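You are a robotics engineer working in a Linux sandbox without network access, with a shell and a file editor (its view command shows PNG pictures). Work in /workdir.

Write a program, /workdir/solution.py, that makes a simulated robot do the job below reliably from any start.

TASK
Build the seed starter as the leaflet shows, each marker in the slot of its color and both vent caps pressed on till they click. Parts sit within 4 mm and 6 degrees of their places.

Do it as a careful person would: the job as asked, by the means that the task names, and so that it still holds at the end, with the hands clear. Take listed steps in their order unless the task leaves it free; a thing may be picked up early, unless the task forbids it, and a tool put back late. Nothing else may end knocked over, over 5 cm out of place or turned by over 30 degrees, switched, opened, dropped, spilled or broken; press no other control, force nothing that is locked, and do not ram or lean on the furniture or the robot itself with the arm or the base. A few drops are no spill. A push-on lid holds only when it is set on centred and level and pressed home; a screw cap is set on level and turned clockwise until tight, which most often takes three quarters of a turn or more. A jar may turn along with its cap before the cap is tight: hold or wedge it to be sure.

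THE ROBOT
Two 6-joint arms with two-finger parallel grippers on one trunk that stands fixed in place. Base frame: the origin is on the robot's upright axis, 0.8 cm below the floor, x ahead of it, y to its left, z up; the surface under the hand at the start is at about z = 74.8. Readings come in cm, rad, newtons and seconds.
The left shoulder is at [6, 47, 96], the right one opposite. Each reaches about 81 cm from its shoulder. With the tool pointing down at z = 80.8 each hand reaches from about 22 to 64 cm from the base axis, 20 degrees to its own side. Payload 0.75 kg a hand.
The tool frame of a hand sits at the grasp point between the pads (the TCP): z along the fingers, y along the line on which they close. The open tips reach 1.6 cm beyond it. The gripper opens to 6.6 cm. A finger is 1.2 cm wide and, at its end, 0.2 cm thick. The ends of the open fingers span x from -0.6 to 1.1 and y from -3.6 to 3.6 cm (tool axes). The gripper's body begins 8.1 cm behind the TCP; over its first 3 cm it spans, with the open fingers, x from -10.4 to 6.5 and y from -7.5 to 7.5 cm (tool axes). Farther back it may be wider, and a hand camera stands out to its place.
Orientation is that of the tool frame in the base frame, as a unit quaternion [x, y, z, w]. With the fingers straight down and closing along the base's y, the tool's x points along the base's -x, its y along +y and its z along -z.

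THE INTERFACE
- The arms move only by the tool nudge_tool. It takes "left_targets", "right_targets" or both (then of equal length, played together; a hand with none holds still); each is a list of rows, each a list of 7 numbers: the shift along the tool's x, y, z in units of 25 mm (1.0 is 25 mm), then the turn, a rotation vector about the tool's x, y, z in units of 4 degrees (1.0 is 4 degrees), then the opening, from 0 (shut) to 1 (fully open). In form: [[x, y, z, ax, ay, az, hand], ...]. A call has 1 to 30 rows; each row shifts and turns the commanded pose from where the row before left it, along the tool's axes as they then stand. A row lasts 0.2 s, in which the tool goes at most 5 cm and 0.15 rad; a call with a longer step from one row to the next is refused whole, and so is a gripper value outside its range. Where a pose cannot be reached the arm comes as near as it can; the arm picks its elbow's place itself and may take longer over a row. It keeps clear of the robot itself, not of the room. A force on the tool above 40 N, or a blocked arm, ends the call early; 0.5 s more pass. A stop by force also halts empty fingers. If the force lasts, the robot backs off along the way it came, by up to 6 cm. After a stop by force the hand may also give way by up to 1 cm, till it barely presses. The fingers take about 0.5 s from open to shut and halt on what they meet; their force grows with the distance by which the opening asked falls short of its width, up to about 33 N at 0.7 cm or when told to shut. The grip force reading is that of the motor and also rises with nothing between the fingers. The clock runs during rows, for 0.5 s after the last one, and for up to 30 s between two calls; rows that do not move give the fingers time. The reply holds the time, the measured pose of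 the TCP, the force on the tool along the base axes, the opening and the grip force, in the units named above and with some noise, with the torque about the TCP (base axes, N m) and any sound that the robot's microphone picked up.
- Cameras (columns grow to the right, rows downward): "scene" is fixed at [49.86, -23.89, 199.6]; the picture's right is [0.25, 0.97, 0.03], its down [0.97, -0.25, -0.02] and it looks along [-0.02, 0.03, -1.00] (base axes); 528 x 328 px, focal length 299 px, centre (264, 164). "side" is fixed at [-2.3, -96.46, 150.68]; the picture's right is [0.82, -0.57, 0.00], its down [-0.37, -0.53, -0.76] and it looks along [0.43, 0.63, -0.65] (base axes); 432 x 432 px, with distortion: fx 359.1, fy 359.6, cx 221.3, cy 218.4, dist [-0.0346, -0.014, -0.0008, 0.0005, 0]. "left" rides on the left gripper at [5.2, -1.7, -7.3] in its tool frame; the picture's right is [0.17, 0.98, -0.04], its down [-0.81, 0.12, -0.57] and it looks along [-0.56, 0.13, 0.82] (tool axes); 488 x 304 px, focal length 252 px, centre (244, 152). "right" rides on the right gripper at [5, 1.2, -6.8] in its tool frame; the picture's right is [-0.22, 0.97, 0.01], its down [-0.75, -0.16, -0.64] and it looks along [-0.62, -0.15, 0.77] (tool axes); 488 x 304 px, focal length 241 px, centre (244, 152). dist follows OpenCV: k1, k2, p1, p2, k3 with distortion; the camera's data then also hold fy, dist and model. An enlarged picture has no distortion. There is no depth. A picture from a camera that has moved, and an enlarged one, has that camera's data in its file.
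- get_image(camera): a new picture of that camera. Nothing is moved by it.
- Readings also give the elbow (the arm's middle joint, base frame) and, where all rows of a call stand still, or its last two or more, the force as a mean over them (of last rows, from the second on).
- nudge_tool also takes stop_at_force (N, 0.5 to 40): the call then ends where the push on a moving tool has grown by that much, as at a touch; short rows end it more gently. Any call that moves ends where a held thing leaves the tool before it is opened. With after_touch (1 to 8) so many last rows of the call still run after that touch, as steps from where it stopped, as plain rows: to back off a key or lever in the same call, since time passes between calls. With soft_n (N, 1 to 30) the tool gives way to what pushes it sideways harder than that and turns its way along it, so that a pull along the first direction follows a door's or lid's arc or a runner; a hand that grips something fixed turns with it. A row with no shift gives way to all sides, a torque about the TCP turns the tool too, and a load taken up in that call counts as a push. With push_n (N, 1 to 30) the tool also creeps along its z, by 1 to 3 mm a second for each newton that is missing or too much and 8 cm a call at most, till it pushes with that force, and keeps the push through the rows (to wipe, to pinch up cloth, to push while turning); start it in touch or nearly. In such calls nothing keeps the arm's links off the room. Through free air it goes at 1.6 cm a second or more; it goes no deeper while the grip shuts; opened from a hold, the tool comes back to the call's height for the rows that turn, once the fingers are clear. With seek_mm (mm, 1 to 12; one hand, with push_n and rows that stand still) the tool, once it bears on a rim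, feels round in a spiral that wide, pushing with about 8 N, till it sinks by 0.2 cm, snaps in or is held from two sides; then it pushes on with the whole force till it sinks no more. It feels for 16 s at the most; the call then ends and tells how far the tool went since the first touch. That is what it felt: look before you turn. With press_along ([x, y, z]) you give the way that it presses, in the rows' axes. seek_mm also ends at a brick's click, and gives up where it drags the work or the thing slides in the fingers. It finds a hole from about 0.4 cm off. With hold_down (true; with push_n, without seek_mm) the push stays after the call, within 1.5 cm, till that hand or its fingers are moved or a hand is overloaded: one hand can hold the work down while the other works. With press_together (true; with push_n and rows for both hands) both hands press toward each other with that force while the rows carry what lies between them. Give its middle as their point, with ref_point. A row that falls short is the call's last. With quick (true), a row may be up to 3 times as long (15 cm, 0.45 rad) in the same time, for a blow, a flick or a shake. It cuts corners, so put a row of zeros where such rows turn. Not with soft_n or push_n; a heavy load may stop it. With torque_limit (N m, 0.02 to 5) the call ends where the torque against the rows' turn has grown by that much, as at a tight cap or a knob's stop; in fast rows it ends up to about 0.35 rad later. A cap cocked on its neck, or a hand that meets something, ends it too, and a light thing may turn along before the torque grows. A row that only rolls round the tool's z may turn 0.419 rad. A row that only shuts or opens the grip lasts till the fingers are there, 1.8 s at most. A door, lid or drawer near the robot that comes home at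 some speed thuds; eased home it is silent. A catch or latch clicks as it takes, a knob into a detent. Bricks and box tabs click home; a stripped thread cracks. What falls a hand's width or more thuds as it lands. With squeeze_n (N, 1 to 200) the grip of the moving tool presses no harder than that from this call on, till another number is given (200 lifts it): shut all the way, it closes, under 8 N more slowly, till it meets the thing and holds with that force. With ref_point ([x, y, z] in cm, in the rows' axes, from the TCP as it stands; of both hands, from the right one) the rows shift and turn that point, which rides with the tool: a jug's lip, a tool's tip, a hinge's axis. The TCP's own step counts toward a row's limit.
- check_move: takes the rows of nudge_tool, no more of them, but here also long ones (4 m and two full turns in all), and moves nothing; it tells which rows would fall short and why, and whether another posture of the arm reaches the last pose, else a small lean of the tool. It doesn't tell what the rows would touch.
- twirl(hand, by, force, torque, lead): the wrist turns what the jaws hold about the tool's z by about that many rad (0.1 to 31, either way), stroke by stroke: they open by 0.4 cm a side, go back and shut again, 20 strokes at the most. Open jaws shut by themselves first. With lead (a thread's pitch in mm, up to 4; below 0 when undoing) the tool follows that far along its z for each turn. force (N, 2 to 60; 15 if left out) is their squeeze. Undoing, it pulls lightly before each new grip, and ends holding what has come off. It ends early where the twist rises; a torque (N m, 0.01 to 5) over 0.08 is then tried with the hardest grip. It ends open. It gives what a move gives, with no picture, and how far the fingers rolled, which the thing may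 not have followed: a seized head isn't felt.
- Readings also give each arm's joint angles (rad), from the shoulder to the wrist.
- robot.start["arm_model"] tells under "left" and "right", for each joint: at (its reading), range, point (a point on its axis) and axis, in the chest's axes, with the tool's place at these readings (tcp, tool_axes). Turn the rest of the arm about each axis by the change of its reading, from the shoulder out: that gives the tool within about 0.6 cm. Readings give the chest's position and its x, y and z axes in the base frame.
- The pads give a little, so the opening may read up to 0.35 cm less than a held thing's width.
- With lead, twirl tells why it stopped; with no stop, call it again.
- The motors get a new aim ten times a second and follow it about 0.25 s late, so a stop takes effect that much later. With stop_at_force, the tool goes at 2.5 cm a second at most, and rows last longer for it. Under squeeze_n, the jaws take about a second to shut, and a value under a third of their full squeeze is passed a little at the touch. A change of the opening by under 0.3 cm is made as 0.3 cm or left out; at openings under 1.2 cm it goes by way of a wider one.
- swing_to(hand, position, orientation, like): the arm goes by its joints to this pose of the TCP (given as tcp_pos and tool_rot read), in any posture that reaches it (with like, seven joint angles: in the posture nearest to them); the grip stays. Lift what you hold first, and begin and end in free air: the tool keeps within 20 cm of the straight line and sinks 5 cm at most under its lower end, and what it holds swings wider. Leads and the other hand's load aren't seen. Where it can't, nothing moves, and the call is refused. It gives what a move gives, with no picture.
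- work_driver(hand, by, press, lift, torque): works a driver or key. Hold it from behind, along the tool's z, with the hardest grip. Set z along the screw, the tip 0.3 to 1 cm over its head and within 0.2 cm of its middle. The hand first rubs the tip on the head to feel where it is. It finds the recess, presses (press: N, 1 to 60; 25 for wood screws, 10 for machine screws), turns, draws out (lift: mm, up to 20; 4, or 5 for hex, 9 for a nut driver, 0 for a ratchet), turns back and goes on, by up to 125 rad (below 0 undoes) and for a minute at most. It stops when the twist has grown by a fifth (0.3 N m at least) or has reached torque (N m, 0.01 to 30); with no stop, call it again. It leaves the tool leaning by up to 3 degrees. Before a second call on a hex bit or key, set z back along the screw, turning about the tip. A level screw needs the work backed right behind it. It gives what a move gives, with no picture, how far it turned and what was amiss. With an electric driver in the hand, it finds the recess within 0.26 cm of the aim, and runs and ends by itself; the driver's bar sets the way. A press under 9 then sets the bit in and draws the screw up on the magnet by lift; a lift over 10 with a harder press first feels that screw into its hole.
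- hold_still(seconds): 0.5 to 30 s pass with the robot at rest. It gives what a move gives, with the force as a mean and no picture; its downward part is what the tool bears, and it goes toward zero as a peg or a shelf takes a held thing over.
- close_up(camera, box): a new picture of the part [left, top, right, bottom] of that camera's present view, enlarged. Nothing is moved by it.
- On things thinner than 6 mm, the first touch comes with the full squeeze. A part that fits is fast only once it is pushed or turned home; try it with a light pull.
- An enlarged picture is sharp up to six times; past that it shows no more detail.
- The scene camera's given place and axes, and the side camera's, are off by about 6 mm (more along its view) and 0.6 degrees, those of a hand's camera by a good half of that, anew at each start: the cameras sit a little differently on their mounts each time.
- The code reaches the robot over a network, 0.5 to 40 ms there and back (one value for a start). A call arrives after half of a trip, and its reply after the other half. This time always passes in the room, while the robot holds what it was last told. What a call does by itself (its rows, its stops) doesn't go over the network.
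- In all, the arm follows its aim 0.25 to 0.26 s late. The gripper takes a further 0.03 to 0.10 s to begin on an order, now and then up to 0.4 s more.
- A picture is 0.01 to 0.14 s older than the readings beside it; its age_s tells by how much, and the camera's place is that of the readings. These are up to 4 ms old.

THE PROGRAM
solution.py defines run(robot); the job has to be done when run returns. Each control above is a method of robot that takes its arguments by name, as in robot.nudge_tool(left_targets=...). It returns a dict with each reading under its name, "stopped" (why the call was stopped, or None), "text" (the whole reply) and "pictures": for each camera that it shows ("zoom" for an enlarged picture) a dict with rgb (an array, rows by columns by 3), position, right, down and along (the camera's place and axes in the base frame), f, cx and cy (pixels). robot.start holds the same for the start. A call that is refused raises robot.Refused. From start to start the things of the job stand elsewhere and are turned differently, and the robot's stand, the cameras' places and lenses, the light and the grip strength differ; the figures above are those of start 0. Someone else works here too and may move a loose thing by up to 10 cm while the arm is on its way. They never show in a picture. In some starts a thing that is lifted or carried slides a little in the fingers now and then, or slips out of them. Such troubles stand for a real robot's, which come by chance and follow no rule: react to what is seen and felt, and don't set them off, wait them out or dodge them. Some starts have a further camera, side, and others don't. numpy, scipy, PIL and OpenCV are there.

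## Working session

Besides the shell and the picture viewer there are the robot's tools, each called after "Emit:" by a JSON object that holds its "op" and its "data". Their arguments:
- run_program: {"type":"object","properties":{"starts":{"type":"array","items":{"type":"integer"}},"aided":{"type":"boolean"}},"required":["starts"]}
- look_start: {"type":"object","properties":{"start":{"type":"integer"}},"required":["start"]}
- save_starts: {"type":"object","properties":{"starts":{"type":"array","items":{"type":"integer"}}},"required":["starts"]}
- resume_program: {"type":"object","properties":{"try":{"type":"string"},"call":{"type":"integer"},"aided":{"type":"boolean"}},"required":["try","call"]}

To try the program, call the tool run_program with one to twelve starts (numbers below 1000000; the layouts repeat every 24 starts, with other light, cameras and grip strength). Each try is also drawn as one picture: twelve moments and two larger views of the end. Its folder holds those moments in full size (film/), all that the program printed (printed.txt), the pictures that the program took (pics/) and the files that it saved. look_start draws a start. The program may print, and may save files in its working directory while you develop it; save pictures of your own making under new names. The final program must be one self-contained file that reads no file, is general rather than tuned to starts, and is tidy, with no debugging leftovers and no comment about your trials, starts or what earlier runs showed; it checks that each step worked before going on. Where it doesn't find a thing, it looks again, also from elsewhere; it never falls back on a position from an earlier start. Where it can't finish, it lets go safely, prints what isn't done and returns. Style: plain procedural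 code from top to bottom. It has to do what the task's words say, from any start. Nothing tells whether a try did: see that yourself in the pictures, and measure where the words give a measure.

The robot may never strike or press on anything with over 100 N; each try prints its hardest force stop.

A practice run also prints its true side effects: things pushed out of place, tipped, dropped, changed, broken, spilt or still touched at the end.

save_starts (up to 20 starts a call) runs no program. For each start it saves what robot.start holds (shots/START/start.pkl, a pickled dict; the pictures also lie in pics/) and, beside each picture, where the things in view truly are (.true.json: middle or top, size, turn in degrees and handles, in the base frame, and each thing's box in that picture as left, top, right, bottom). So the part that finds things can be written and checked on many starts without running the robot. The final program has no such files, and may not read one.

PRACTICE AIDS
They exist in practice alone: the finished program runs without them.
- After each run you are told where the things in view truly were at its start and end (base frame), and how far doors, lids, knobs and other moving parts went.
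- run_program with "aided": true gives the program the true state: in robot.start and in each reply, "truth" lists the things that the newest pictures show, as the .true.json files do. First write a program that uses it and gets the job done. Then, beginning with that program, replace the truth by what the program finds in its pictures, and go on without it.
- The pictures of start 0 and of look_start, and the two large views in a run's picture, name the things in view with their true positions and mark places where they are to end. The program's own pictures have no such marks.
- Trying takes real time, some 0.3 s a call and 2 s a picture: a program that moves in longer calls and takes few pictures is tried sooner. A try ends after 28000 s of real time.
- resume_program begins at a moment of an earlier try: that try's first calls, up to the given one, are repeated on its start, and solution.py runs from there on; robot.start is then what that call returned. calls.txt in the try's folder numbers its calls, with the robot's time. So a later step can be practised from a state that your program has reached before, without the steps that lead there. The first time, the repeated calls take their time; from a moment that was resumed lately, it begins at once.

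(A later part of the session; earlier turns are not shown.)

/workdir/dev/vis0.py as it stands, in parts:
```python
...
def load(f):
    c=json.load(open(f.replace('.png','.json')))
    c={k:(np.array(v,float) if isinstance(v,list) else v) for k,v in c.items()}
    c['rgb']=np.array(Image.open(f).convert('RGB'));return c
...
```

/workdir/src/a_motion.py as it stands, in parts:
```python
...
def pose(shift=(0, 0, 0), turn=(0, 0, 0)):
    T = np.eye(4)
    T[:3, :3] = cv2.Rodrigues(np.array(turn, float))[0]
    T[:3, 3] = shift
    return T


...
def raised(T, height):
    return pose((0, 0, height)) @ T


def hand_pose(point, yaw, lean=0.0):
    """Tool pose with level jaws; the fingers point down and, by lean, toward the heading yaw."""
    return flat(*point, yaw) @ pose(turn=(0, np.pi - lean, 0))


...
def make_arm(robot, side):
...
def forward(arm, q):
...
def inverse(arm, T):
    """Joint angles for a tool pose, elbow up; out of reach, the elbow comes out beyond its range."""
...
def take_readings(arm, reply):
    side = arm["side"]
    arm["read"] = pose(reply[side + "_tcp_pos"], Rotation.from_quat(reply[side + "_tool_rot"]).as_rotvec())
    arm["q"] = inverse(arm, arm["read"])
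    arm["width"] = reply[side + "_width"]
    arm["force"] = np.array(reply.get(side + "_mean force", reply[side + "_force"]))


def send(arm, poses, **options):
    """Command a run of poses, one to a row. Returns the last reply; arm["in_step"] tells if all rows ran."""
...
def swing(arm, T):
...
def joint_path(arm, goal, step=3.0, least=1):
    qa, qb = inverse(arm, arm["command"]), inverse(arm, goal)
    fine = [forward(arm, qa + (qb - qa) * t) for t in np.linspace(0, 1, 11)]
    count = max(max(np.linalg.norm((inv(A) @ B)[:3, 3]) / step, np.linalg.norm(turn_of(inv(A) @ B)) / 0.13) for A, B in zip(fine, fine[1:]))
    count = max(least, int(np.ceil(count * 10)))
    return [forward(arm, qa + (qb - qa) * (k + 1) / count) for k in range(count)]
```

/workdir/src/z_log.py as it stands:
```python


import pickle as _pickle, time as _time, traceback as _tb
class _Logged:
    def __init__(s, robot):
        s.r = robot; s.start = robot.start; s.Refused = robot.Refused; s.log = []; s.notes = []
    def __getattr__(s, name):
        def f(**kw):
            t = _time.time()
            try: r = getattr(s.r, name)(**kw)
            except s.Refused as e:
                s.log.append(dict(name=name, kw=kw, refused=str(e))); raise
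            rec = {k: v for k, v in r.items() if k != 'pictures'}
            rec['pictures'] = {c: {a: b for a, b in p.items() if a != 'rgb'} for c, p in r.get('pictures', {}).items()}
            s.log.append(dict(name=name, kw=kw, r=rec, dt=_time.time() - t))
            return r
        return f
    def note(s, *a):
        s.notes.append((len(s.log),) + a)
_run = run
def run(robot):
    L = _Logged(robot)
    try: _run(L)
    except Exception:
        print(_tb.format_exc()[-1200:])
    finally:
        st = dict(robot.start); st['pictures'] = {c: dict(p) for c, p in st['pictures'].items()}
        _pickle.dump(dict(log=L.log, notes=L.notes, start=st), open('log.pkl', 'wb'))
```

Emit:
{"op": "run_program", "data": {"starts": [0,7]}}

```text
start 0: the program ran to its end; ended at 132 s after 105 calls; force stops 0; side effects: none; picture: runs/007_start0/film.png
truly, at the start (base frame, cm): water reservoir middle [50.7, -18.1, 76.4], turned 83.0 degrees; deck leg middle [49.6, -38.1, 77.5], turned 176.0 degrees; deck leg middle [30.3, -63.7, 77.5], turned -38.0 degrees; deck leg middle [20.7, -38.3, 77.5], turned -16.0 degrees; deck leg middle [32.1, -26.0, 77.5], turned -179.0 degrees; pot deck middle [66.4, 16.3, 76.2], turned -112.0 degrees; sown pot middle [30.2, -6.6, 78.0], turned 16.0 degrees; tomato marker middle [27.5, -47.6, 78.5], turned -90.0 degrees; sown pot middle [51.8, 29.6, 78.0], turned 41.0 degrees; squash marker middle [27.4, -34.6, 78.5], turned -90.0 degrees; sown pot middle [38.5, 0.7, 78.0], turned 3.0 degrees; basil marker middle [27.2, -56.2, 78.5], turned -90.0 degrees; sown pot middle [29.8, -17.4, 78.0], turned -32.0 degrees; carrot marker middle [27.5, -39.0, 78.5], turned -90.0 degrees; sown pot middle [43.5,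 18.4, 78.0], turned 70.0 degrees; radish marker middle [27.2, -51.9, 78.5], turned -90.0 degrees
truly, at the end (base frame, cm): water reservoir middle [50.7, -18.1, 76.4], turned 83.0 degrees; deck leg middle [49.6, -38.1, 77.5], turned 176.0 degrees; deck leg middle [30.3, -63.7, 77.5], turned -38.0 degrees; deck leg middle [20.7, -38.3, 77.5], turned -16.0 degrees; deck leg middle [32.1, -26.0, 77.5], turned -179.0 degrees; pot deck middle [66.4, 16.3, 76.2], turned -112.0 degrees; sown pot middle [30.2, -6.6, 78.0], turned 16.0 degrees; tomato marker middle [27.5, -47.6, 78.5], turned -90.0 degrees; sown pot middle [51.8, 29.6, 78.0], turned 41.0 degrees; squash marker middle [27.4, -34.6, 78.5], turned -90.0 degrees; sown pot middle [38.5, 0.7, 78.0], turned 3.0 degrees; basil marker middle [27.2, -56.2, 78.5], turned -90.0 degrees; sown pot middle [29.8, -17.4, 78.0], turned -32.0 degrees; carrot marker middle [27.5, -39.0, 78.5], turned -90.0 degrees; sown pot middle [43.5, 18.4, 78.0], turned 70.0 degrees; radish marker middle [27.2, -51.9, 78.5], turned -90.0 degrees

start 7: the program ran to its end; ended at 132 s after 105 calls; force stops 0; side effects: none; picture: runs/007_start7/film.png
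truly, at the start (base frame, cm): water reservoir middle [52.9, 4.2, 74.8], turned -89.0 degrees; deck leg middle [39.4, -19.2, 76.0], turned 117.0 degrees; deck leg middle [36.0, 5.1, 76.0], turned -166.0 degrees; deck leg middle [55.8, -36.5, 76.0], turned 68.0 degrees; deck leg middle [55.9, -22.7, 76.0], turned -45.0 degrees; pot deck middle [63.4, 39.0, 74.6], turned 94.0 degrees; sown pot middle [38.4, 12.5, 76.5], turned 94.0 degrees; tomato marker middle [44.3, -27.3, 77.0], turned -98.0 degrees; sown pot middle [42.0, 44.2, 76.5], turned -40.0 degrees; squash marker middle [46.0, -14.7, 77.0], turned -98.0 degrees; sown pot middle [32.4, 46.8, 76.5], turned 127.0 degrees; basil marker middle [42.9, -35.6, 77.0], turned -98.0 degrees; sown pot middle [45.1, 22.0, 76.5], turned -147.0 degrees; carrot marker middle [45.4, -18.9, 77.0], turned -98.0 degrees; sown pot middle [68.9, 11.8, 76.5], turned 131.0 degrees; radish marker middle [43.4, -31.4, 77.0], turned -98.0 degrees
truly, at the end (base frame, cm): water reservoir middle [52.9, 4.2, 74.8], turned -89.0 degrees; deck leg middle [39.4, -19.2, 76.0], turned 117.0 degrees; deck leg middle [36.0, 5.1, 76.0], turned -166.0 degrees; deck leg middle [55.8, -36.5, 76.0], turned 68.0 degrees; deck leg middle [55.9, -22.7, 76.0], turned -45.0 degrees; pot deck middle [63.4, 39.0, 74.6], turned 94.0 degrees; sown pot middle [38.4, 12.5, 76.5], turned 94.0 degrees; tomato marker middle [44.3, -27.3, 77.0], turned -98.0 degrees; sown pot middle [42.0, 44.2, 76.5], turned -40.0 degrees; squash marker middle [46.0, -14.7, 77.0], turned -98.0 degrees; sown pot middle [32.4, 46.8, 76.5], turned 127.0 degrees; basil marker middle [42.9, -35.6, 77.0], turned -98.0 degrees; sown pot middle [45.1, 22.0, 76.5], turned -147.0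 degrees; carrot marker middle [45.4, -18.9, 77.0], turned -98.0 degrees; sown pot middle [68.9, 11.8, 76.5], turned 131.0 degrees; radish marker middle [43.4, -31.4, 77.0], turned -98.0 degrees
```

```bash
cd /workdir; cat > dev/an4.py <<'EOF'
import pickle,numpy as np,glob,sys
np.set_printoptions(precision=1,suppress=True,linewidth=200)
for d in sorted(glob.glob(f'/workdir/runs/{sys.argv[1]}_*')):
    L=pickle.load(open(d+'/log.pkl','rb'))
    print(d,[(e['name'],e['r']['clock'],round(e['dt'],1)) for e in L['log'][:3]],[l for l in L['notes'][0][2].split('\n') if not l.startswith(('left_','right_','chest'))])
    N=[n[2:] for n in L['notes'] if n[1]=='fine']
    for key in sorted({n[:2] for n in N}):
        E=[n for n in N if n[:2]==key];q0,q,qc0,qc,q1,err=[np.array([e[i] for e in E]) for i in range(2,8)]
        c,s=np.cos(.7),np.sin(.7);err=err@np.array([[c,-s,0],[s,c,0],[0,0,1]])*10
        o=''
        for j in range(6):
            for sg in(-1,1):
                k=(q1-q0)[:,j]*sg>.0015;v=(qc-q1)[k,j]*1000;o+=' %5.1f~%.1f'%(v.mean(),v.std()) if len(v) else '     -    '
            o+=' |'
        print(key,'err',err.mean(0),err.std(0),o)
EOF
python3 dev/an4.py $(ls runs | tail -1 | cut -c1-3)
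```

```text
/workdir/runs/007_start0 [('swing_to', 0.8, 0.5), ('nudge_tool', 3.9, 2.2), ('swing_to', 4.7, 0.5)] ['clock: 0.8']
(52, 1) err [-4.6 -0.8 -7. ] [1.9 1.1 2.2]   -2.7~2.3   4.6~1.6 | -30.9~4.4  -6.4~3.9 | -15.2~6.5  -6.2~6.1 |  -1.3~2.0   0.2~2.3 |   0.9~6.7  -0.3~4.5 |  -2.6~2.2   5.2~1.6 |
(52, 3) err [-3.6 -0.5 -6.7] [0.9 0.8 2. ]   -4.3~0.6   4.1~1.5 | -33.3~6.4 -15.1~9.1 | -13.4~2.2  -4.5~4.6 |  -1.1~2.2  -0.1~2.1 |  -1.9~4.5  -2.3~2.2 |  -3.3~2.3   7.3~2.2 |
(52, 6) err [-3.6  0.3 -6.1] [1.1 1.1 2.5]   -7.6~1.1   4.1~2.5 | -35.4~4.6  -8.4~3.9 | -13.0~4.0  -1.1~2.7 |   1.5~2.7   1.8~2.0 |  -3.7~2.4   1.6~2.7 |  -5.0~1.7   4.5~3.6 |
(64, 1) err [-4.2  0.5 -9.5] [1.7 1.  3.7]   -6.9~1.2   3.3~0.7 | -37.3~3.6 -11.6~13.2 | -15.8~7.7  -9.8~5.0 |  -0.8~2.2   0.9~1.7 |  -2.3~7.3  -4.2~4.9 |  -3.5~1.9   3.5~4.1 |
(64, 3) err [ -4.8   0.5 -10.5] [1.9 0.6 3. ]   -6.1~0.6   3.1~0.3 | -33.2~5.3  -6.3~2.3 | -18.9~4.6 -11.1~4.3 |  -0.6~0.8  -0.2~2.8 |   0.6~4.9  -1.7~2.8 |  -2.4~1.8   6.8~3.0 |
(64, 6) err [-4.2  0.5 -9.9] [1.3 1.  3.8]   -8.5~0.4   2.8~1.1 | -37.1~5.1 -10.7~11.1 | -12.6~8.3  -4.7~6.9 |   2.2~3.3   1.6~3.4 |  -3.5~6.2  -4.3~8.2 |  -5.3~3.7   2.1~2.9 |
/workdir/runs/007_start7 [('swing_to', 0.7, 0.5), ('nudge_tool', 4.1, 2.3), ('swing_to', 4.8, 0.5)] ['clock: 0.7']
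(52, 1) err [-4.4 -0.9 -8.1] [2.5 0.9 3.6]   -4.7~1.0   6.8~1.6 | -33.7~4.2  -9.3~2.1 | -21.4~6.0  -8.9~4.8 |   0.7~2.2   1.7~0.5 |   6.0~5.7   4.2~3.5 |  -1.3~2.8   4.4~2.4 |
(52, 3) err [-3.2 -1.1 -6.9] [1.4 0.7 2. ]   -4.9~0.7   7.4~1.4 | -34.7~4.6 -10.5~2.7 | -18.0~6.2  -1.3~6.8 |   0.1~1.6  -0.0~1.7 |  -1.6~3.4  -1.8~6.4 |   1.5~5.6   5.5~1.6 |
(52, 6) err [-3.9 -0.9 -7.2] [1.6 1.1 2.9]   -5.2~1.5   8.6~1.3 | -34.8~6.3 -14.6~8.8 | -11.9~5.9  -2.3~5.1 |  -1.7~3.6   0.5~1.9 |   1.7~6.0  -0.7~3.0 |  -2.3~2.2   5.8~3.5 |
(64, 1) err [ -5.4  -1.3 -12.6] [1.9 1.3 4.3]   -2.6~1.9   7.2~2.3 | -35.6~4.9 -12.9~11.7 | -28.1~8.7 -12.4~7.0 |  -1.3~1.8  -2.1~1.4 |   3.7~3.9   1.8~4.5 |  -2.2~4.4   3.8~3.8 |
(64, 3) err [ -5.   -1.5 -12. ] [2.1 1.3 3.9]   -2.7~0.4   7.4~2.0 | -38.0~2.7 -16.1~13.7 | -23.8~6.9  -9.4~7.9 |  -1.2~3.2   0.1~2.0 |   1.4~5.2  -0.2~4.5 |  -1.1~2.9   3.6~2.3 |
(64, 6) err [ -4.2  -1.  -10.8] [1.7 1.4 4.4]   -5.6~1.2   6.7~1.2 | -39.8~2.0 -13.6~8.6 | -13.0~3.1  -6.9~6.8 |   1.0~2.5   1.3~2.8 |  -0.6~3.9  -4.0~4.3 |  -3.5~3.3   1.5~1.8 |
```

```bash
cd /workdir; cat > dev/an5.py <<'EOF'
import pickle,numpy as np,glob,sys
exec(open('/workdir/src/a_motion.py').read())
np.set_printoptions(precision=1,suppress=True,linewidth=200)
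class R:pass
L=pickle.load(open(f'/workdir/runs/{sys.argv[1]}/log.pkl','rb'));R.start=L['start']
A={s:make_arm(R,s) for s in('left','right')}
for i,e in enumerate(L['log']):
    if e['name']=='swing_to':
        a=A[e['kw']['hand']];a['command']=pose(e['kw']['position'],Rotation.from_quat(e['kw']['orientation']).as_rotvec());n=0
    elif e['name']=='nudge_tool':
        s='left' if 'left_targets' in e['kw'] else 'right';a=A[s];n=len(e['kw'][s+'_targets'])
        for r in e['kw'][s+'_targets']:a['command']=a['command']@pose(np.array(r[:3])*2.5,np.radians(r[3:6])*4)
    else:continue
    q0=a['q'];take_readings(a,e['r'])
    if int(sys.argv[2])<=i<int(sys.argv[3]):print(i,a['side'][0],n,e['r']['clock'],'p',a['read'][:3,3],'err mm',(a['read']-a['command'])[:3,3]*10,'dq',(a['q']-q0)*1000,'c-q',(inverse(a,a['command'])-a['q'])*1000,[l for l in e['r']['text'].split('\n') if not l.startswith(('left','right','chest','clock'))])
EOF
python3 dev/an5.py 007_start0 0 22
```

```text
0 l 0 0.8 p [34.9  5.  99.3] err mm [-0.4  0.2 -6.2] dq [ 0.3 13.  -1.4  0.2  5.6 -1.6] c-q [ -0.3 -13.    1.4  -0.2  -5.6   1.6] []
1 l 13 3.9 p [  6.1  21.8 101.8] err mm [ 0.7 -2.1 -2.3] dq [ 599.6 -931.2 1149.5   -1.9 -241.3 -952.1] c-q [  2.8 -21.6  10.6  -0.1  -8.7  -8.5] []
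2 r 0 4.7 p [ 37.4 -26.5 105.8] err mm [-0.3 -0.2 -2.6] dq [ 0.   3.6  4.3 -0.1 -0.6  0. ] c-q [-0.  -3.6 -4.3  0.1  0.6 -0. ] []
3 r 13 7.8 p [  6.  -21.9 101.6] err mm [ 0.2  1.1 -3.7] dq [ 990.4 -404.9  571.6    1.9 -177.2 -562.5] c-q [  2.  -18.    2.8  -1.5  -3.1 -11.9] []
5 r 18 12.0 p [ 45.4 -13.8  93.2] err mm [-4.2 -2.5 -8.1] dq [-866.8  952.2 -982.8   -2.6   38.2  -10.2] c-q [ -2.   -5.5 -17.8   1.1  -2.7  -1.7] []
6 r 3 13.1 p [ 45.5 -13.7  85.5] err mm [-3.1 -1.9 -4.7] dq [   0.1   67.5  142.    -1.7 -219.6    0.9] c-q [-2.1 -4.3 -8.7  2.8 -2.8 -2.6] []
7 r 1 13.8 p [ 45.5 -13.7  85.2] err mm [-3.2 -7.5 -9.6] dq [ 0.2  6.7 -0.9  0.7 -3.9 -0. ] c-q [  4.8   1.1 -36.    6.1  16.1   6.5] []
8 r 1 14.6 p [ 44.7 -14.1  84.5] err mm [ -1.1  -6.3 -17.9] dq [ 0.3  1.1 24.   6.5  8.8 -0. ] c-q [  8.2 -29.2 -10.8  -0.4   7.2  10.4] []
9 r 1 15.3 p [ 45.3 -13.7  85.3] err mm [ -5.4  -8.2 -23.1] dq [  1.9  -7.4 -15.2  -7.7  -8.8   5.1] c-q [  5.6 -31.9 -22.7  -0.7   1.2   4.4] []
10 r 1 16.0 p [ 45.2 -13.8  85.3] err mm [ -2.7  -6.3 -18.3] dq [ 0.6  0.6 -3.1 -3.  12.1  1.5] c-q [  5.  -32.6  -5.2   2.2  -7.    2.9] []
11 r 1 16.8 p [ 45.2 -13.8  85. ] err mm [ -4.6  -0.7 -17.9] dq [ -4.4  -1.3  13.6  12.3 -20.9  -8.4] c-q [ -4.  -36.3   2.9  -2.   -6.   -3.1] []
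12 r 1 17.5 p [ 44.9 -14.1  84.3] err mm [-6.8 -0.9 -7.1] dq [-0.3 10.3  7.1 -0.7  4.1 -0.1] c-q [ -6.7  -5.2 -16.4  -1.4  -1.   -5.9] []
13 r 1 18.2 p [ 45.2 -14.   85.2] err mm [ -4.6  -7.5 -22.4] dq [ -0.4 -15.4  -4.2  -6.7  -3.6   3.8] c-q [  6.3 -35.  -14.9  -2.6  -2.8   3.9] []
14 r 1 19.0 p [ 45.  -14.1  84.6] err mm [-1.3 -5.1 -7.6] dq [ 0.2 12.5 -2.3  0.6  8.8 -0. ] c-q [  7.2  -9.1 -10.6  -3.2  -0.3   9.4] []
15 r 1 19.7 p [ 44.3 -14.5  85.2] err mm [ -1.6  -4.8 -17.5] dq [  0.2 -47.2  67.7   6.9 -37.7  -2.3] c-q [  6.  -34.8   0.   -2.1  -4.6  -4.8] []
16 r 1 20.4 p [ 44.1 -14.8  84.8] err mm [ -1.1  -4.5 -14.2] dq [-0.2 -1.8 18.3 -1.8 -9.4  0.4] c-q [  5.5 -24.5  -6.9  -0.3   4.8   6.9] []
17 r 1 21.2 p [ 46.3 -14.6  85. ] err mm [-6.2 -4.4 -8.9] dq [ -24.1   58.9 -117.2   -3.4   57.1  -20.8] c-q [  1.   -3.8 -24.4  -4.9   0.1  -3.6] []
18 r 1 21.9 p [ 46.4 -15.1  84.2] err mm [-5.8 -2.4 -9.2] dq [-5.5 18.7 -6.4 -3.5  9.9 -8.8] c-q [ -2.7  -7.  -20.1  -1.3   3.9   1.6] []
19 r 1 22.7 p [ 45.1 -14.4  85.2] err mm [ -2.7  -4.8 -18.4] dq [ 23.7 -52.5  60.4   2.5 -33.8  19.2] c-q [  2.4 -34.1  -3.2   4.1  -4.    6.7] []
20 r 1 23.4 p [ 44.8 -14.9  84.6] err mm [ -5.3  -1.4 -15.3] dq [ -4.   -2.   26.9   2.8 -11.1  -5. ] c-q [ -5.  -25.3  -9.1   1.3   2.5  -2.9] []
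21 r 1 24.1 p [ 45.4 -14.4  85.1] err mm [-3.3 -6.4 -8.9] dq [  2.5  16.4 -49.   -5.4  23.8   6.2] c-q [  5.9  -8.9 -15.4  -1.3  -5.2   7.5] []
```

```bash
cd /workdir; cat > dev/exp2.py <<'EOF'
def run(robot):
    arms={s:make_arm(robot,s) for s in('left','right')}
    a=arms['right']
    T0=hand_pose((6+52*np.cos(.7),-47+52*np.sin(.7),86),.7,0)
    T1=hand_pose((6+35*np.cos(.2),-47+35*np.sin(.2),96),1.2,0.2)
    park=hand_pose((6,-22,102),np.pi/2)
    for T in(T0,T1,T0,T1,T0,park,T0,park,T0,T1):
        send(a,joint_path(a,T))
    swing(a,T1);send(a,[T1]);send(a,[T1])
    for T in(T0,T1,T0,T1):
        send(a,joint_path(a,T))
    swing(a,T0);send(a,[T0]);send(a,[T0])
    for T in(T1,T0):
        send(a,joint_path(a,T))
    robot.hold_still(seconds=1)
    for T in(T1,T0):
        send(a,joint_path(a,T))
    for g in(3,0,6.6):
        a['opening']=g;send(a,[T0]*3)
    for T in(T1,T0):
        send(a,joint_path(a,T))
EOF
cat src/a_motion.py dev/exp2.py src/z_log.py > solution.py
```

```text
(no output)
```

Emit:
{"op": "run_program", "data": {"starts": [0]}}

```text
start 0: the program ran to its end; ended at 69 s after 30 calls; force stops 0; side effects: none; picture: runs/008_start0/film.png
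truly, at the start (base frame, cm): water reservoir middle [50.7, -18.1, 76.4], turned 83.0 degrees; deck leg middle [49.6, -38.1, 77.5], turned 176.0 degrees; deck leg middle [30.3, -63.7, 77.5], turned -38.0 degrees; deck leg middle [20.7, -38.3, 77.5], turned -16.0 degrees; deck leg middle [32.1, -26.0, 77.5], turned -179.0 degrees; pot deck middle [66.4, 16.3, 76.2], turned -112.0 degrees; sown pot middle [30.2, -6.6, 78.0], turned 16.0 degrees; tomato marker middle [27.5, -47.6, 78.5], turned -90.0 degrees; sown pot middle [51.8, 29.6, 78.0], turned 41.0 degrees; squash marker middle [27.4, -34.6, 78.5], turned -90.0 degrees; sown pot middle [38.5, 0.7, 78.0], turned 3.0 degrees; basil marker middle [27.2, -56.2, 78.5], turned -90.0 degrees; sown pot middle [29.8, -17.4, 78.0], turned -32.0 degrees; carrot marker middle [27.5, -39.0, 78.5], turned -90.0 degrees; sown pot middle [43.5, 18.4, 78.0], turned 70.0 degrees; radish marker middle [27.2, -51.9, 78.5], turned -90.0 degrees
truly, at the end (base frame, cm): water reservoir middle [50.7, -18.1, 76.4], turned 83.0 degrees; deck leg middle [49.6, -38.1, 77.5], turned 176.0 degrees; deck leg middle [30.3, -63.7, 77.5], turned -38.0 degrees; deck leg middle [20.7, -38.3, 77.5], turned -16.0 degrees; deck leg middle [32.1, -26.0, 77.5], turned -179.0 degrees; pot deck middle [66.4, 16.3, 76.2], turned -112.0 degrees; sown pot middle [30.2, -6.6, 78.0], turned 16.0 degrees; tomato marker middle [27.5, -47.6, 78.5], turned -90.0 degrees; sown pot middle [51.8, 29.6, 78.0], turned 41.0 degrees; squash marker middle [27.4, -34.6, 78.5], turned -90.0 degrees; sown pot middle [38.5, 0.7, 78.0], turned 3.0 degrees; basil marker middle [27.2, -56.2, 78.5], turned -90.0 degrees; sown pot middle [29.8, -17.4, 78.0], turned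 -32.0 degrees; carrot marker middle [27.5, -39.0, 78.5], turned -90.0 degrees; sown pot middle [43.5, 18.4, 78.0], turned 70.0 degrees; radish marker middle [27.2, -51.9, 78.5], turned -90.0 degrees
```

```bash
cd /workdir; python3 dev/an5.py $(ls runs | tail -1) 0 99 | sed 's/dq \[[^]]*\]//'
```

```text
0 r 9 2.4 p [ 45.9 -14.   86.1] err mm [ 0.9 -4.6  0.9]  c-q [ 8.   4.8 -5.5 -0.2 -5.5 -6.8] []
1 r 12 5.3 p [ 40.4 -39.7  95.8] err mm [ 0.6  3.1 -1.8]  c-q [-4.1 -9.7  4.4 -8.6 -2.1 -5.5] []
2 r 12 8.3 p [ 45.6 -13.6  86.2] err mm [-1.2 -1.2  1.5]  c-q [ 0.5  6.7 -6.9 -0.7 -1.7  7.5] []
3 r 12 11.4 p [ 40.4 -39.9  95.9] err mm [ 0.7  1.7 -1.2]  c-q [-1.7 -8.   4.9 -5.4 -3.2  3.8] []
4 r 12 14.3 p [ 45.7 -13.6  86. ] err mm [-0.4 -0.8  0.4]  c-q [ 0.6  3.5 -5.   0.   1.5  4.9] []
5 r 19 17.1 p [ 28.6 -14.1  95.5] err mm [226.4  78.7 -65.4]  c-q [ 588.1 -570.7  422.8   30.8   87.1  -56.1] ['stops so far: 1', 'stopped in row 12 (right hand): the arm was blocked (hand on the other arm); the commanded pose is now the measured one']
6 r 7 19.0 p [ 45.6 -13.2  86.1] err mm [265.5 -24.8 -66.6]  c-q [ 496.3 -542.8  643.3   45.5 -147.  -158.5] ['stops so far: 1']
7 r 19 22.2 p [ 22.7 -14.6  97.2] err mm [ 300.4  275.8 -106.2]  c-q [1754.6 -850.1  378.8  -29.3  366.2  610.7] ['the right wrist leant on something, up to 4 N', 'stops so far: 2', 'stopped in row 14 (left hand): the arm was blocked (hand on the other arm); the commanded pose is now the measured one']
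8 r 10 24.8 p [ 45.7 -13.1  86.1] err mm [ 450.7   67.  -118.6]  c-q [1013.7 -990.   969.4   65.6  -85.6 -140.4] ['stops so far: 2']
9 r 12 27.7 p [ 40.6 -39.5  95.5] err mm [176.2 -26.2 -91.2]  c-q [ 146.6 -454.6  147.1   70.   527.3 -897.1] ['stops so far: 2']
10 r 0 28.5 p [ 40.2 -39.9  95.2] err mm [-1.2  1.8 -7.9]  c-q [ -5.  -19.8  -3.7  -1.    1.6   2.7] ['stops so far: 2']
11 r 1 29.2 p [ 40.2 -39.9  95.2] err mm [-1.3  1.6 -7.9]  c-q [ -6.  -19.7  -3.3   2.1   0.9   0.3] ['stops so far: 2']
12 r 1 30.0 p [ 40.2 -39.9  95.2] err mm [-1.3  1.6 -7.9]  c-q [ -6.  -19.7  -3.3   2.1   0.9   0.3] ['stops so far: 2']
13 r 12 32.9 p [ 45.2 -14.   85.1] err mm [-5.7 -4.9 -8.9]  c-q [  1.5  -0.1 -31.4  -3.8   9.4  14. ] ['stops so far: 2']
14 r 12 35.8 p [ 40.2 -39.8  95.3] err mm [-0.5  2.2 -7.4]  c-q [-10.9 -22.    1.9   9.1  -1.5 -18. ] ['stops so far: 2']
15 r 12 39.0 p [ 45.4 -13.9  85.1] err mm [-3.6 -4.4 -9. ]  c-q [  2.5 -10.8 -12.1  -1.3  -4.2   7.8] ['stops so far: 2']
16 r 12 41.9 p [ 40.2 -40.   95.1] err mm [-1.4  0.8 -8.6]  c-q [ -4.8 -19.   -6.5   3.9   4.8  -5.9] ['stops so far: 2']
17 r 0 43.5 p [ 45.3 -13.9  85.1] err mm [-4.8 -3.6 -8.8]  c-q [ -0.9  -9.6 -13.7   0.6  -4.5   5.7] ['stops so far: 2']
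18 r 1 44.2 p [ 45.3 -13.9  85.1] err mm [-4.4 -3.6 -8.8]  c-q [  0.1  -8.9 -15.   -0.7  -1.4   7. ] ['stops so far: 2']
19 r 1 45.0 p [ 45.3 -13.9  85.1] err mm [-4.4 -3.6 -8.8]  c-q [  0.1  -8.9 -15.   -0.7  -1.4   7. ] ['stops so far: 2']
20 r 12 47.9 p [ 40.3 -40.1  95. ] err mm [ 0.2 -0.1 -9.5]  c-q [ -1.8 -27.3   0.4   4.3   1.4  -6.1] ['stops so far: 2']
21 r 12 50.9 p [ 45.2 -13.8  84.9] err mm [ -5.2  -2.8 -11. ]  c-q [ -1.9 -12.7 -15.7  -1.4   1.3   7.2] ['stops so far: 2']
23 r 12 55.3 p [ 40.2 -39.9  95.2] err mm [-0.5  1.3 -8. ]  c-q [ -6.7 -21.9  -0.7   5.7   1.1 -14.8] ['stops so far: 2']
24 r 12 58.3 p [ 45.3 -13.8  84.9] err mm [ -4.5  -3.4 -10.7]  c-q [  0.3 -11.  -17.8  -2.6   4.2   9.9] ['stops so far: 2']
25 r 3 59.6 p [ 45.4 -13.8  84.9] err mm [ -3.9  -3.1 -10.7]  c-q [ -0.3 -12.5 -15.   -0.    4.1   2. ] ['stops so far: 2']
26 r 3 60.9 p [ 45.4 -13.9  84.9] err mm [ -3.6  -3.6 -10.7]  c-q [ -0.9 -11.8 -16.3   4.7   5.2  -0.1] ['stops so far: 2']
27 r 3 63.3 p [ 45.4 -13.9  84.9] err mm [ -3.3  -4.3 -10.9]  c-q [  0.  -13.1 -14.6   6.    2.3   0.4] ['stops so far: 2']
28 r 12 66.3 p [ 40.1 -40.   95.2] err mm [-2.   0.6 -8.2]  c-q [ -5.5 -18.7  -5.    6.6  -0.3  -6.7] ['stops so far: 2']
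29 r 12 69.3 p [ 45.3 -13.7  85. ] err mm [ -4.3  -2.3 -10. ]  c-q [ -0.6 -11.4 -14.6  -3.9   4.    9.4] ['stops so far: 2']
```

```bash
cd /workdir; cat > dev/exp2.py <<'EOF'
def run(robot):
    arms={s:make_arm(robot,s) for s in('left','right')}
    rng=np.random.default_rng(1)
    for s,a in arms.items():
        swing(a,raised(a['read'],.5))
        send(a,joint_path(a,hand_pose((6,-a['sign']*22,102),a['sign']*np.pi/2)))
    robot.get_image(camera='scene')
    for s,a in arms.items():
        az=a['sign']*.8
        for rad,lean in((25,0),(40,0),(52,0),(64,.5)):
            T0=hand_pose((6+rad*np.cos(az),a['shoulder'][1]+rad*np.sin(az),92),az,lean)
            send(a,joint_path(a,T0));qm=inverse(a,T0);sg=np.ones(6);rec=[]
            for i in range(7):
                sg=-sg if i!=4 else sg*[-1,1,-1,1,1,-1]
                q0=a['q'];qc=qm+sg*np.array([.015,.03,.02,.015,.015,.02])
                send(a,joint_path(a,forward(a,qc),least=4))
                robot.note('band',s,rad,q0,qc,a['q']);rec.append((a['q']-q0,qc-a['q']))
            if rad<50 or s=='left':continue
            d,o=np.array(rec).transpose(1,0,2)
            play=np.array([[np.median(o[d[:,j]*g>.005,j]) for j in range(6)] for g in(-1,1)]);mid=play.mean(0)
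            for mode in('all','wrist','down'):
                for i in range(12):
                    q0=a['q'];q=inverse(a,pose(rng.normal(0,.15,3))@a['read'])
                    if mode=='wrist':q=q0+np.r_[0,0,0,rng.normal(0,.006,3)]
                    if mode=='down':
                        q=q0+np.array([0,1,0,0,-.5,0])*.006
                    qc=q+np.where(abs(q-q0)<.0008,mid,np.where(q>q0,play[1],play[0]))
                    send(a,joint_path(a,forward(a,qc),least=3))
                    robot.note('fine',rad,mode,q0,q,qc,qc,a['q'],a['read'][:3,3]-forward(a,q)[:3,3],a['force'])
        send(a,joint_path(a,hand_pose((6,-a['sign']*22,102),a['sign']*np.pi/2)))
EOF
cat src/a_motion.py dev/exp2.py src/z_log.py > solution.py
```

```text
(no output)
```

Emit:
{"op": "run_program", "data": {"starts": [0,7,3]}}

```text
start 0: the program ran to its end; ended at 189 s after 143 calls; force stops 0; side effects: none; picture: runs/009_start0/film.png
truly, at the start (base frame, cm): water reservoir middle [50.7, -18.1, 76.4], turned 83.0 degrees; deck leg middle [49.6, -38.1, 77.5], turned 176.0 degrees; deck leg middle [30.3, -63.7, 77.5], turned -38.0 degrees; deck leg middle [20.7, -38.3, 77.5], turned -16.0 degrees; deck leg middle [32.1, -26.0, 77.5], turned -179.0 degrees; pot deck middle [66.4, 16.3, 76.2], turned -112.0 degrees; sown pot middle [30.2, -6.6, 78.0], turned 16.0 degrees; tomato marker middle [27.5, -47.6, 78.5], turned -90.0 degrees; sown pot middle [51.8, 29.6, 78.0], turned 41.0 degrees; squash marker middle [27.4, -34.6, 78.5], turned -90.0 degrees; sown pot middle [38.5, 0.7, 78.0], turned 3.0 degrees; basil marker middle [27.2, -56.2, 78.5], turned -90.0 degrees; sown pot middle [29.8, -17.4, 78.0], turned -32.0 degrees; carrot marker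 middle [27.5, -39.0, 78.5], turned -90.0 degrees; sown pot middle [43.5, 18.4, 78.0], turned 70.0 degrees; radish marker middle [27.2, -51.9, 78.5], turned -90.0 degrees
truly, at the end (base frame, cm): water reservoir middle [50.7, -18.1, 76.4], turned 83.0 degrees; deck leg middle [49.6, -38.1, 77.5], turned 176.0 degrees; deck leg middle [30.3, -63.7, 77.5], turned -38.0 degrees; deck leg middle [20.7, -38.3, 77.5], turned -16.0 degrees; deck leg middle [32.1, -26.0, 77.5], turned -179.0 degrees; pot deck middle [66.4, 16.3, 76.2], turned -112.0 degrees; sown pot middle [30.2, -6.6, 78.0], turned 16.0 degrees; tomato marker middle [27.5, -47.6, 78.5], turned -90.0 degrees; sown pot middle [51.8, 29.6, 78.0], turned 41.0 degrees; squash marker middle [27.4, -34.6, 78.5], turned -90.0 degrees; sown pot middle [38.5, 0.7, 78.0], turned 3.0 degrees; basil marker middle [27.2, -56.2, 78.5], turned -90.0 degrees; sown pot middle [29.8, -17.4, 78.0], turned -32.0 degrees; carrot marker middle [27.5, -39.0, 78.5], turned -90.0 degrees; sown pot middle [43.5, 18.4, 78.0], turned 70.0 degrees; radish marker middle [27.2, -51.9, 78.5], turned -90.0 degrees

start 7: the program ran to its end; ended at 187 s after 143 calls; force stops 0; side effects: none; picture: runs/009_start7/film.png
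truly, at the start (base frame, cm): water reservoir middle [52.9, 4.2, 74.8], turned -89.0 degrees; deck leg middle [39.4, -19.2, 76.0], turned 117.0 degrees; deck leg middle [36.0, 5.1, 76.0], turned -166.0 degrees; deck leg middle [55.8, -36.5, 76.0], turned 68.0 degrees; deck leg middle [55.9, -22.7, 76.0], turned -45.0 degrees; pot deck middle [63.4, 39.0, 74.6], turned 94.0 degrees; sown pot middle [38.4, 12.5, 76.5], turned 94.0 degrees; tomato marker middle [44.3, -27.3, 77.0], turned -98.0 degrees; sown pot middle [42.0, 44.2, 76.5], turned -40.0 degrees; squash marker middle [46.0, -14.7, 77.0], turned -98.0 degrees; sown pot middle [32.4, 46.8, 76.5], turned 127.0 degrees; basil marker middle [42.9, -35.6, 77.0], turned -98.0 degrees; sown pot middle [45.1, 22.0, 76.5], turned -147.0 degrees; carrot marker middle [45.4, -18.9, 77.0], turned -98.0 degrees; sown pot middle [68.9, 11.8, 76.5], turned 131.0 degrees; radish marker middle [43.4, -31.4, 77.0], turned -98.0 degrees
truly, at the end (base frame, cm): water reservoir middle [52.9, 4.2, 74.8], turned -89.0 degrees; deck leg middle [39.4, -19.2, 76.0], turned 117.0 degrees; deck leg middle [36.0, 5.1, 76.0], turned -166.0 degrees; deck leg middle [55.8, -36.5, 76.0], turned 68.0 degrees; deck leg middle [55.9, -22.7, 76.0], turned -45.0 degrees; pot deck middle [63.4, 39.0, 74.6], turned 94.0 degrees; sown pot middle [38.4, 12.5, 76.5], turned 94.0 degrees; tomato marker middle [44.3, -27.3, 77.0], turned -98.0 degrees; sown pot middle [42.0, 44.2, 76.5], turned -40.0 degrees; squash marker middle [46.0, -14.7, 77.0], turned -98.0 degrees; sown pot middle [32.4, 46.8, 76.5], turned 127.0 degrees; basil marker middle [42.9, -35.6, 77.0], turned -98.0 degrees; sown pot middle [45.1, 22.0, 76.5], turned -147.0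 degrees; carrot marker middle [45.4, -18.9, 77.0], turned -98.0 degrees; sown pot middle [68.9, 11.8, 76.5], turned 131.0 degrees; radish marker middle [43.4, -31.4, 77.0], turned -98.0 degrees

start 3: the program ran to its end; ended at 189 s after 143 calls; force stops 0; side effects: none; picture: runs/009_start3/film.png
truly, at the start (base frame, cm): water reservoir middle [44.9, -0.2, 75.5], turned -88.0 degrees; deck leg middle [64.9, 1.1, 76.6], turned 59.0 degrees; deck leg middle [36.6, -28.3, 76.6], turned -8.0 degrees; deck leg middle [38.9, -18.1, 76.6], turned 126.0 degrees; deck leg middle [56.4, -34.0, 76.6], turned -105.0 degrees; pot deck middle [47.8, 32.6, 75.3], turned -84.0 degrees; sown pot middle [29.7, 5.2, 77.1], turned 78.0 degrees; tomato marker middle [49.2, -33.6, 77.6], turned -99.0 degrees; sown pot middle [32.7, 19.1, 77.1], turned -87.0 degrees; squash marker middle [51.1, -21.0, 77.6], turned -99.0 degrees; sown pot middle [25.8, 38.6, 77.1], turned 17.0 degrees; basil marker middle [47.6, -41.9, 77.6], turned -99.0 degrees; sown pot middle [60.2, 15.5, 77.1], turned 73.0 degrees; carrot marker middle [50.4, -25.2, 77.6], turned -99.0 degrees; sown pot middle [26.5, 27.7, 77.1], turned -105.0 degrees; radish marker middle [48.2, -37.7, 77.6], turned -99.0 degrees
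truly, at the end (base frame, cm): water reservoir middle [44.9, -0.2, 75.5], turned -88.0 degrees; deck leg middle [64.9, 1.1, 76.6], turned 59.0 degrees; deck leg middle [36.6, -28.3, 76.6], turned -8.0 degrees; deck leg middle [38.9, -18.1, 76.6], turned 126.0 degrees; deck leg middle [56.4, -34.0, 76.6], turned -105.0 degrees; pot deck middle [47.8, 32.6, 75.3], turned -84.0 degrees; sown pot middle [29.7, 5.2, 77.1], turned 78.0 degrees; tomato marker middle [49.2, -33.6, 77.6], turned -99.0 degrees; sown pot middle [32.7, 19.1, 77.1], turned -87.0 degrees; squash marker middle [51.1, -21.0, 77.6], turned -99.0 degrees; sown pot middle [25.8, 38.6, 77.1], turned 17.0 degrees; basil marker middle [47.6, -41.9, 77.6], turned -99.0 degrees; sown pot middle [60.2, 15.5, 77.1], turned 73.0 degrees; carrot marker middle [50.4, -25.2, 77.6], turned -99.0 degrees; sown pot middle [26.5, 27.7, 77.1], turned -105.0 degrees; radish marker middle [48.2, -37.7, 77.6], turned -99.0 degrees
```

```bash
cd /workdir; n=$(ls runs | tail -1 | cut -c1-3); sed -i "s/^    print(d,\[(e.*/    print(d)/; s/np.cos(.7),np.sin(.7)/np.cos(.8),np.sin(.8)/" dev/an4.py; python3 dev/an4.py $n; python3 - $n <<'EOF'
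import pickle,numpy as np,glob,sys
for d in sorted(glob.glob(f'/workdir/runs/{sys.argv[1]}_*')):
    L=pickle.load(open(d+'/log.pkl','rb'));N=[n[2:] for n in L['notes'] if n[1]=='band']
    for key in sorted({n[:2] for n in N}):
        E=[n for n in N if n[:2]==key];q0,qc,q1=[np.array([e[i] for e in E]) for i in(2,3,4)];o=''
        for j in range(6):
            v=[(qc-q1)[(q1-q0)[:,j]*sg>.005,j]*1000 for sg in(-1,1)];o+=' %5.1f±%4.1f~%.1f|'%((v[0].mean()+v[1].mean())/2,(v[1].mean()-v[0].mean())/2,np.hypot(v[0].std(),v[1].std()))
        print(key[0][0],key[1],o)
EOF
```

```text
/workdir/runs/009_start0
(52, 'all') err [-0.4 -0.  -0.3] [0.5 0.6 0.6]   -5.7~0.7   2.3~3.8 | -37.4~3.0 -11.9~3.7 | -13.2~6.5  -0.4~3.9 |   2.1~0.1  -2.3~0.1 |  -0.1~3.7  -0.4~4.9 |  -5.1~0.7   2.7~2.5 |
(52, 'down') err [0.1 0.  0.8] [0.6 0.2 1.1]      -         -     |     -      -9.7~2.2 |     -      -6.8~0.0 |     -         -     |   1.3~2.0     -     |     -      -0.5~0.0 |
(52, 'wrist') err [-0.5  0.1 -0.2] [0.6 0.5 0.5]      -         -     | -22.9~0.0     -     |  -2.8~0.2  -8.5~1.0 |  -1.4~0.5  -0.7~1.7 |   0.8~3.3  -1.3~4.2 |  -8.0~2.1   4.0~2.4 |
(64, 'all') err [-0.2 -0.5  0.4] [1.4 0.8 2.8]   -5.2~0.5   3.8~0.3 | -41.5~2.4 -10.4~2.0 | -10.9~8.0  -2.3~3.3 |   2.9~1.0  -0.8~1.5 |  -5.1~2.6  -7.0~4.1 |  -6.7~1.3  -2.1~1.1 |
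(64, 'down') err [ 0.2  0.  -0.1] [0.8 0.2 1.6]      -         -     |     -     -10.5~2.5 |   2.1~0.8  -5.8~3.2 |   4.2~0.4  -0.1~0.6 |  -7.6~5.4 -18.3~0.3 |  -3.2~0.4  -8.4~0.7 |
(64, 'wrist') err [ 0.1  0.1 -0.4] [0.8 0.5 0.8]      -         -     | -26.7~0.0     -     |     -      -5.1~1.3 |  -2.2~1.1   2.7~5.1 |  -4.5~2.6  -5.6~2.8 |  -5.8~5.8  -2.5~4.2 |
/workdir/runs/009_start3
(52, 'all') err [0.2 0.  0.6] [0.6 0.5 0.5]   -3.5~0.0   3.2~0.6 | -34.2~12.2 -14.1~1.5 | -14.1~4.3   2.4~2.0 |     -      -1.9~0.7 |   1.4~2.6  -4.5~1.4 |  -2.5~3.2   4.9~0.9 |
(52, 'down') err [ 0.4 -0.   0.6] [0.8 0.1 0.8]      -         -     |     -     -11.0~1.3 |  -1.7~0.0  -6.3~0.6 |     -      -1.6~0.0 |  -2.4~2.7     -     |     -         -     |
(52, 'wrist') err [ 0.7  0.1 -0. ] [0.6 0.4 0.2]      -         -     | -25.8~0.4 -29.6~0.0 |  -1.0~0.6  -6.6~0.7 |   0.5~2.9   0.3~2.4 |   0.1~4.0  -0.1~0.0 |  -3.2~2.3   4.4~0.0 |
(64, 'all') err [ 0.2 -0.1 -0.8] [0.5 0.7 1.3]      -       3.5~1.4 | -42.0~0.8 -13.9~2.0 |  -3.4~12.9  -6.0~5.2 |   0.7~2.6     -     |   0.4~2.1  -4.4~1.8 |   3.8~0.0   0.4~4.0 |
(64, 'down') err [ 0.7 -0.3  0.5] [0.5 0.5 0.9]      -         -     |     -     -11.0~1.6 |  -3.0~0.0  -9.1~1.1 |   1.2~1.8  -6.6~0.3 |  -2.8~4.1     -     |   3.3~0.3  -0.7~0.2 |
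(64, 'wrist') err [ 0.5 -0.3 -0. ] [0.6 0.7 0.6]      -         -     | -23.4~0.0     -     |  -2.1~0.5  -8.0~1.5 |  -1.4~6.7   0.7~2.6 |  -2.8~3.2  -4.6~1.6 |  -2.1~3.4   1.5~4.3 |
/workdir/runs/009_start7
(52, 'all') err [-0.1  0.   0.1] [1.3 0.4 1.6]   -5.9~0.7   7.2~0.5 | -42.2~3.2 -13.8~1.3 | -10.5~3.6   6.6~4.2 |     -       0.3~0.8 |  -6.4~3.6  -4.6~3.4 |  -5.4~0.6   3.1~2.1 |
(52, 'down') err [-0.2  0.   0.9] [0.7 0.2 0.8]    2.6~0.0     -     |     -     -12.6~1.2 |     -      -6.5~1.2 |     -      -0.2~0.0 |   2.9~3.0  -4.3~0.2 |   1.3~0.1     -     |
(52, 'wrist') err [-0.4  0.4 -0.1] [0.8 0.4 0.3]      -         -     |     -         -     |  -0.7~0.5  -5.9~0.6 |  -1.9~0.0   2.2~1.9 |   2.7~2.1  -4.3~3.2 |  -5.3~3.4   5.3~2.2 |
(64, 'all') err [-0.6 -0.7  0.1] [1.  0.9 1.1]   -1.1~0.0   6.8~1.5 | -40.5~6.6  -9.2~2.3 | -15.4~6.2   0.2~9.3 |   0.4~3.2  -4.4~1.9 |  -9.8~4.9  -5.1~3.6 |   1.5~4.3  -2.4~2.6 |
(64, 'down') err [ 0.6 -0.1 -0.4] [1.  0.2 1.8]      -      -1.2~0.0 |     -     -12.6~2.0 |   2.6~1.2  -4.3~2.9 |   6.7~1.0  -2.5~0.1 |  -4.1~4.7     -     |   0.8~1.4  -9.2~1.6 |
(64, 'wrist') err [ 0.2  0.1 -0.5] [0.7 0.5 0.6]      -         -     | -26.2~0.0     -     |     -      -4.0~2.1 |  -3.2~2.7   2.1~3.8 |  -6.3~4.5  -2.6~2.2 |  -2.3~4.1   0.0~0.8 |
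l 25   -1.6± 4.0~3.9| -11.1± 6.5~3.5|  -7.1± 8.9~3.9|   1.3± 2.3~3.0|   0.7± 2.0~4.0|  -2.1± 3.9~6.6|
l 40    0.8± 4.2~2.4| -16.5±10.9~3.1|  -9.0± 8.5~3.5|   0.2± 1.6~4.0|  -0.8± 2.2~2.9|   1.9± 4.1~2.9|
l 52    0.6± 4.6~1.2| -26.7±13.9~4.5|  -3.7± 9.0~8.2|  -1.7± 1.7~2.2|  -1.4± 3.7~4.9|   0.3± 5.8~1.9|
l 64    0.5± 4.7~1.7| -27.8±14.6~4.5|  -8.5± 6.9~8.5|  -0.9± 1.6~3.4|  -2.1± 3.4~9.0|   2.2± 5.1~4.0|
r 25    1.4± 5.8~2.6|  -8.5± 7.0~3.3|  -5.6± 8.6~2.7|  -1.0± 0.9~2.9|  -2.5± 2.9~2.5|   3.1± 6.6~3.6|
r 40    1.1± 5.0~2.6| -16.7±10.5~3.2|  -6.8± 6.9~2.2|  -0.8± 3.0~3.3|  -2.9± 0.8~3.8|   3.6± 5.0~3.7|
r 52   -0.3± 5.2~2.7| -27.4±10.3~12.1|  -5.2± 4.7~7.2|   0.4± 1.8~3.5|  -0.6±-0.4~5.2|   0.4± 6.9~5.5|
r 64   -1.4± 4.3~1.9| -28.7±17.9~4.4|  -0.7± 3.1~8.1|   2.1± 1.7~2.4| -10.0± 4.6~5.5|  -5.2± 4.6~3.6|
l 25   -1.9± 3.7~5.7|  -8.7± 6.7~2.7|  -8.6± 8.8~2.8|   0.5± 2.2~4.2|  -1.0± 2.7~2.7|  -1.9± 1.6~8.8|
l 40   -1.2± 5.7~2.6| -16.7±12.7~4.7|  -7.2± 8.7~6.3|   0.2± 3.9~3.2|  -1.6± 4.2~3.4|  -3.6± 3.3~3.4|
l 52    0.0± 5.6~1.4| -22.7±13.4~2.9|  -8.3± 8.7~5.5|  -0.9± 1.9~2.9|  -0.9± 0.7~4.5|  -0.5± 8.0~2.1|
l 64    1.2± 5.0~1.5| -25.5±15.5~5.5|  -8.8±11.2~9.4|  -2.8± 2.2~3.4|  -1.4± 1.4~8.0|   1.9± 8.3~3.9|
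r 25    0.7± 4.8~2.3|  -9.7± 6.5~3.1|  -6.7± 8.1~3.1|  -0.8± 1.6~3.1|  -2.3± 0.4~2.9|   3.2± 4.9~4.2|
r 40    1.5± 5.2~1.9| -17.1±11.3~3.5|  -7.2± 7.5~2.8|  -1.9± 1.7~1.3|  -0.9± 1.9~4.2|   1.3± 5.9~2.5|
r 52   -0.2± 3.8~1.1| -28.7±14.8~4.0|  -2.2±10.2~5.7|  -0.0± 2.5~1.3|  -4.1± 1.1~4.4|  -0.2± 5.9~1.1|
r 64    0.7± 4.2~2.1| -26.3±14.3~1.0|  -4.0± 6.9~4.4|  -3.6± 1.5~3.9|  -6.9± 1.7~4.9|   1.7± 4.1~4.5|
l 25    1.9± 6.4~1.9| -11.9± 6.9~4.1|  -5.4± 9.2~4.3|  -0.8± 1.7~0.8|  -1.2± 3.3~3.7|   2.7± 7.5~4.3|
l 40    0.3± 6.0~1.6| -17.1± 9.7~2.0|  -6.2±10.0~4.4|   0.1± 3.0~1.7|  -0.4± 1.7~4.7|   1.7± 6.6~3.4|
l 52    0.7± 5.5~2.5| -25.9±16.3~4.4|  -6.2± 7.3~6.4|  -0.9± 2.4~2.9|  -3.1± 3.8~6.6|  -0.2± 8.4~3.1|
l 64    1.6± 4.4~1.2| -29.8±16.9~4.4|  -5.6± 7.3~3.2|  -2.0± 2.5~1.7|  -5.5± 5.9~5.0|   0.7± 7.3~4.3|
r 25    4.8± 5.8~7.3|  -8.7± 5.4~4.2|  -4.7± 8.5~2.0|   0.5± 2.9~3.0|  -4.1± 1.2~3.3|   4.0± 3.3~11.1|
r 40    0.9± 6.8~1.5| -15.9±11.3~1.9|  -8.6± 8.7~3.9|   0.2± 0.8~1.8|   0.2± 3.9~5.0|  -0.3± 4.1~1.3|
r 52    0.9± 5.7~2.8| -26.8±13.1~5.1|  -4.5±10.6~5.8|   1.8± 2.3~2.4|  -0.5±-1.0~2.4|  -0.4± 5.4~3.1|
r 64   -0.3± 4.8~3.4| -28.7±16.2~6.0|  -1.5± 4.6~11.1|   1.3± 2.6~3.8|  -7.6± 3.4~6.8|  -1.9± 2.5~3.0|
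```

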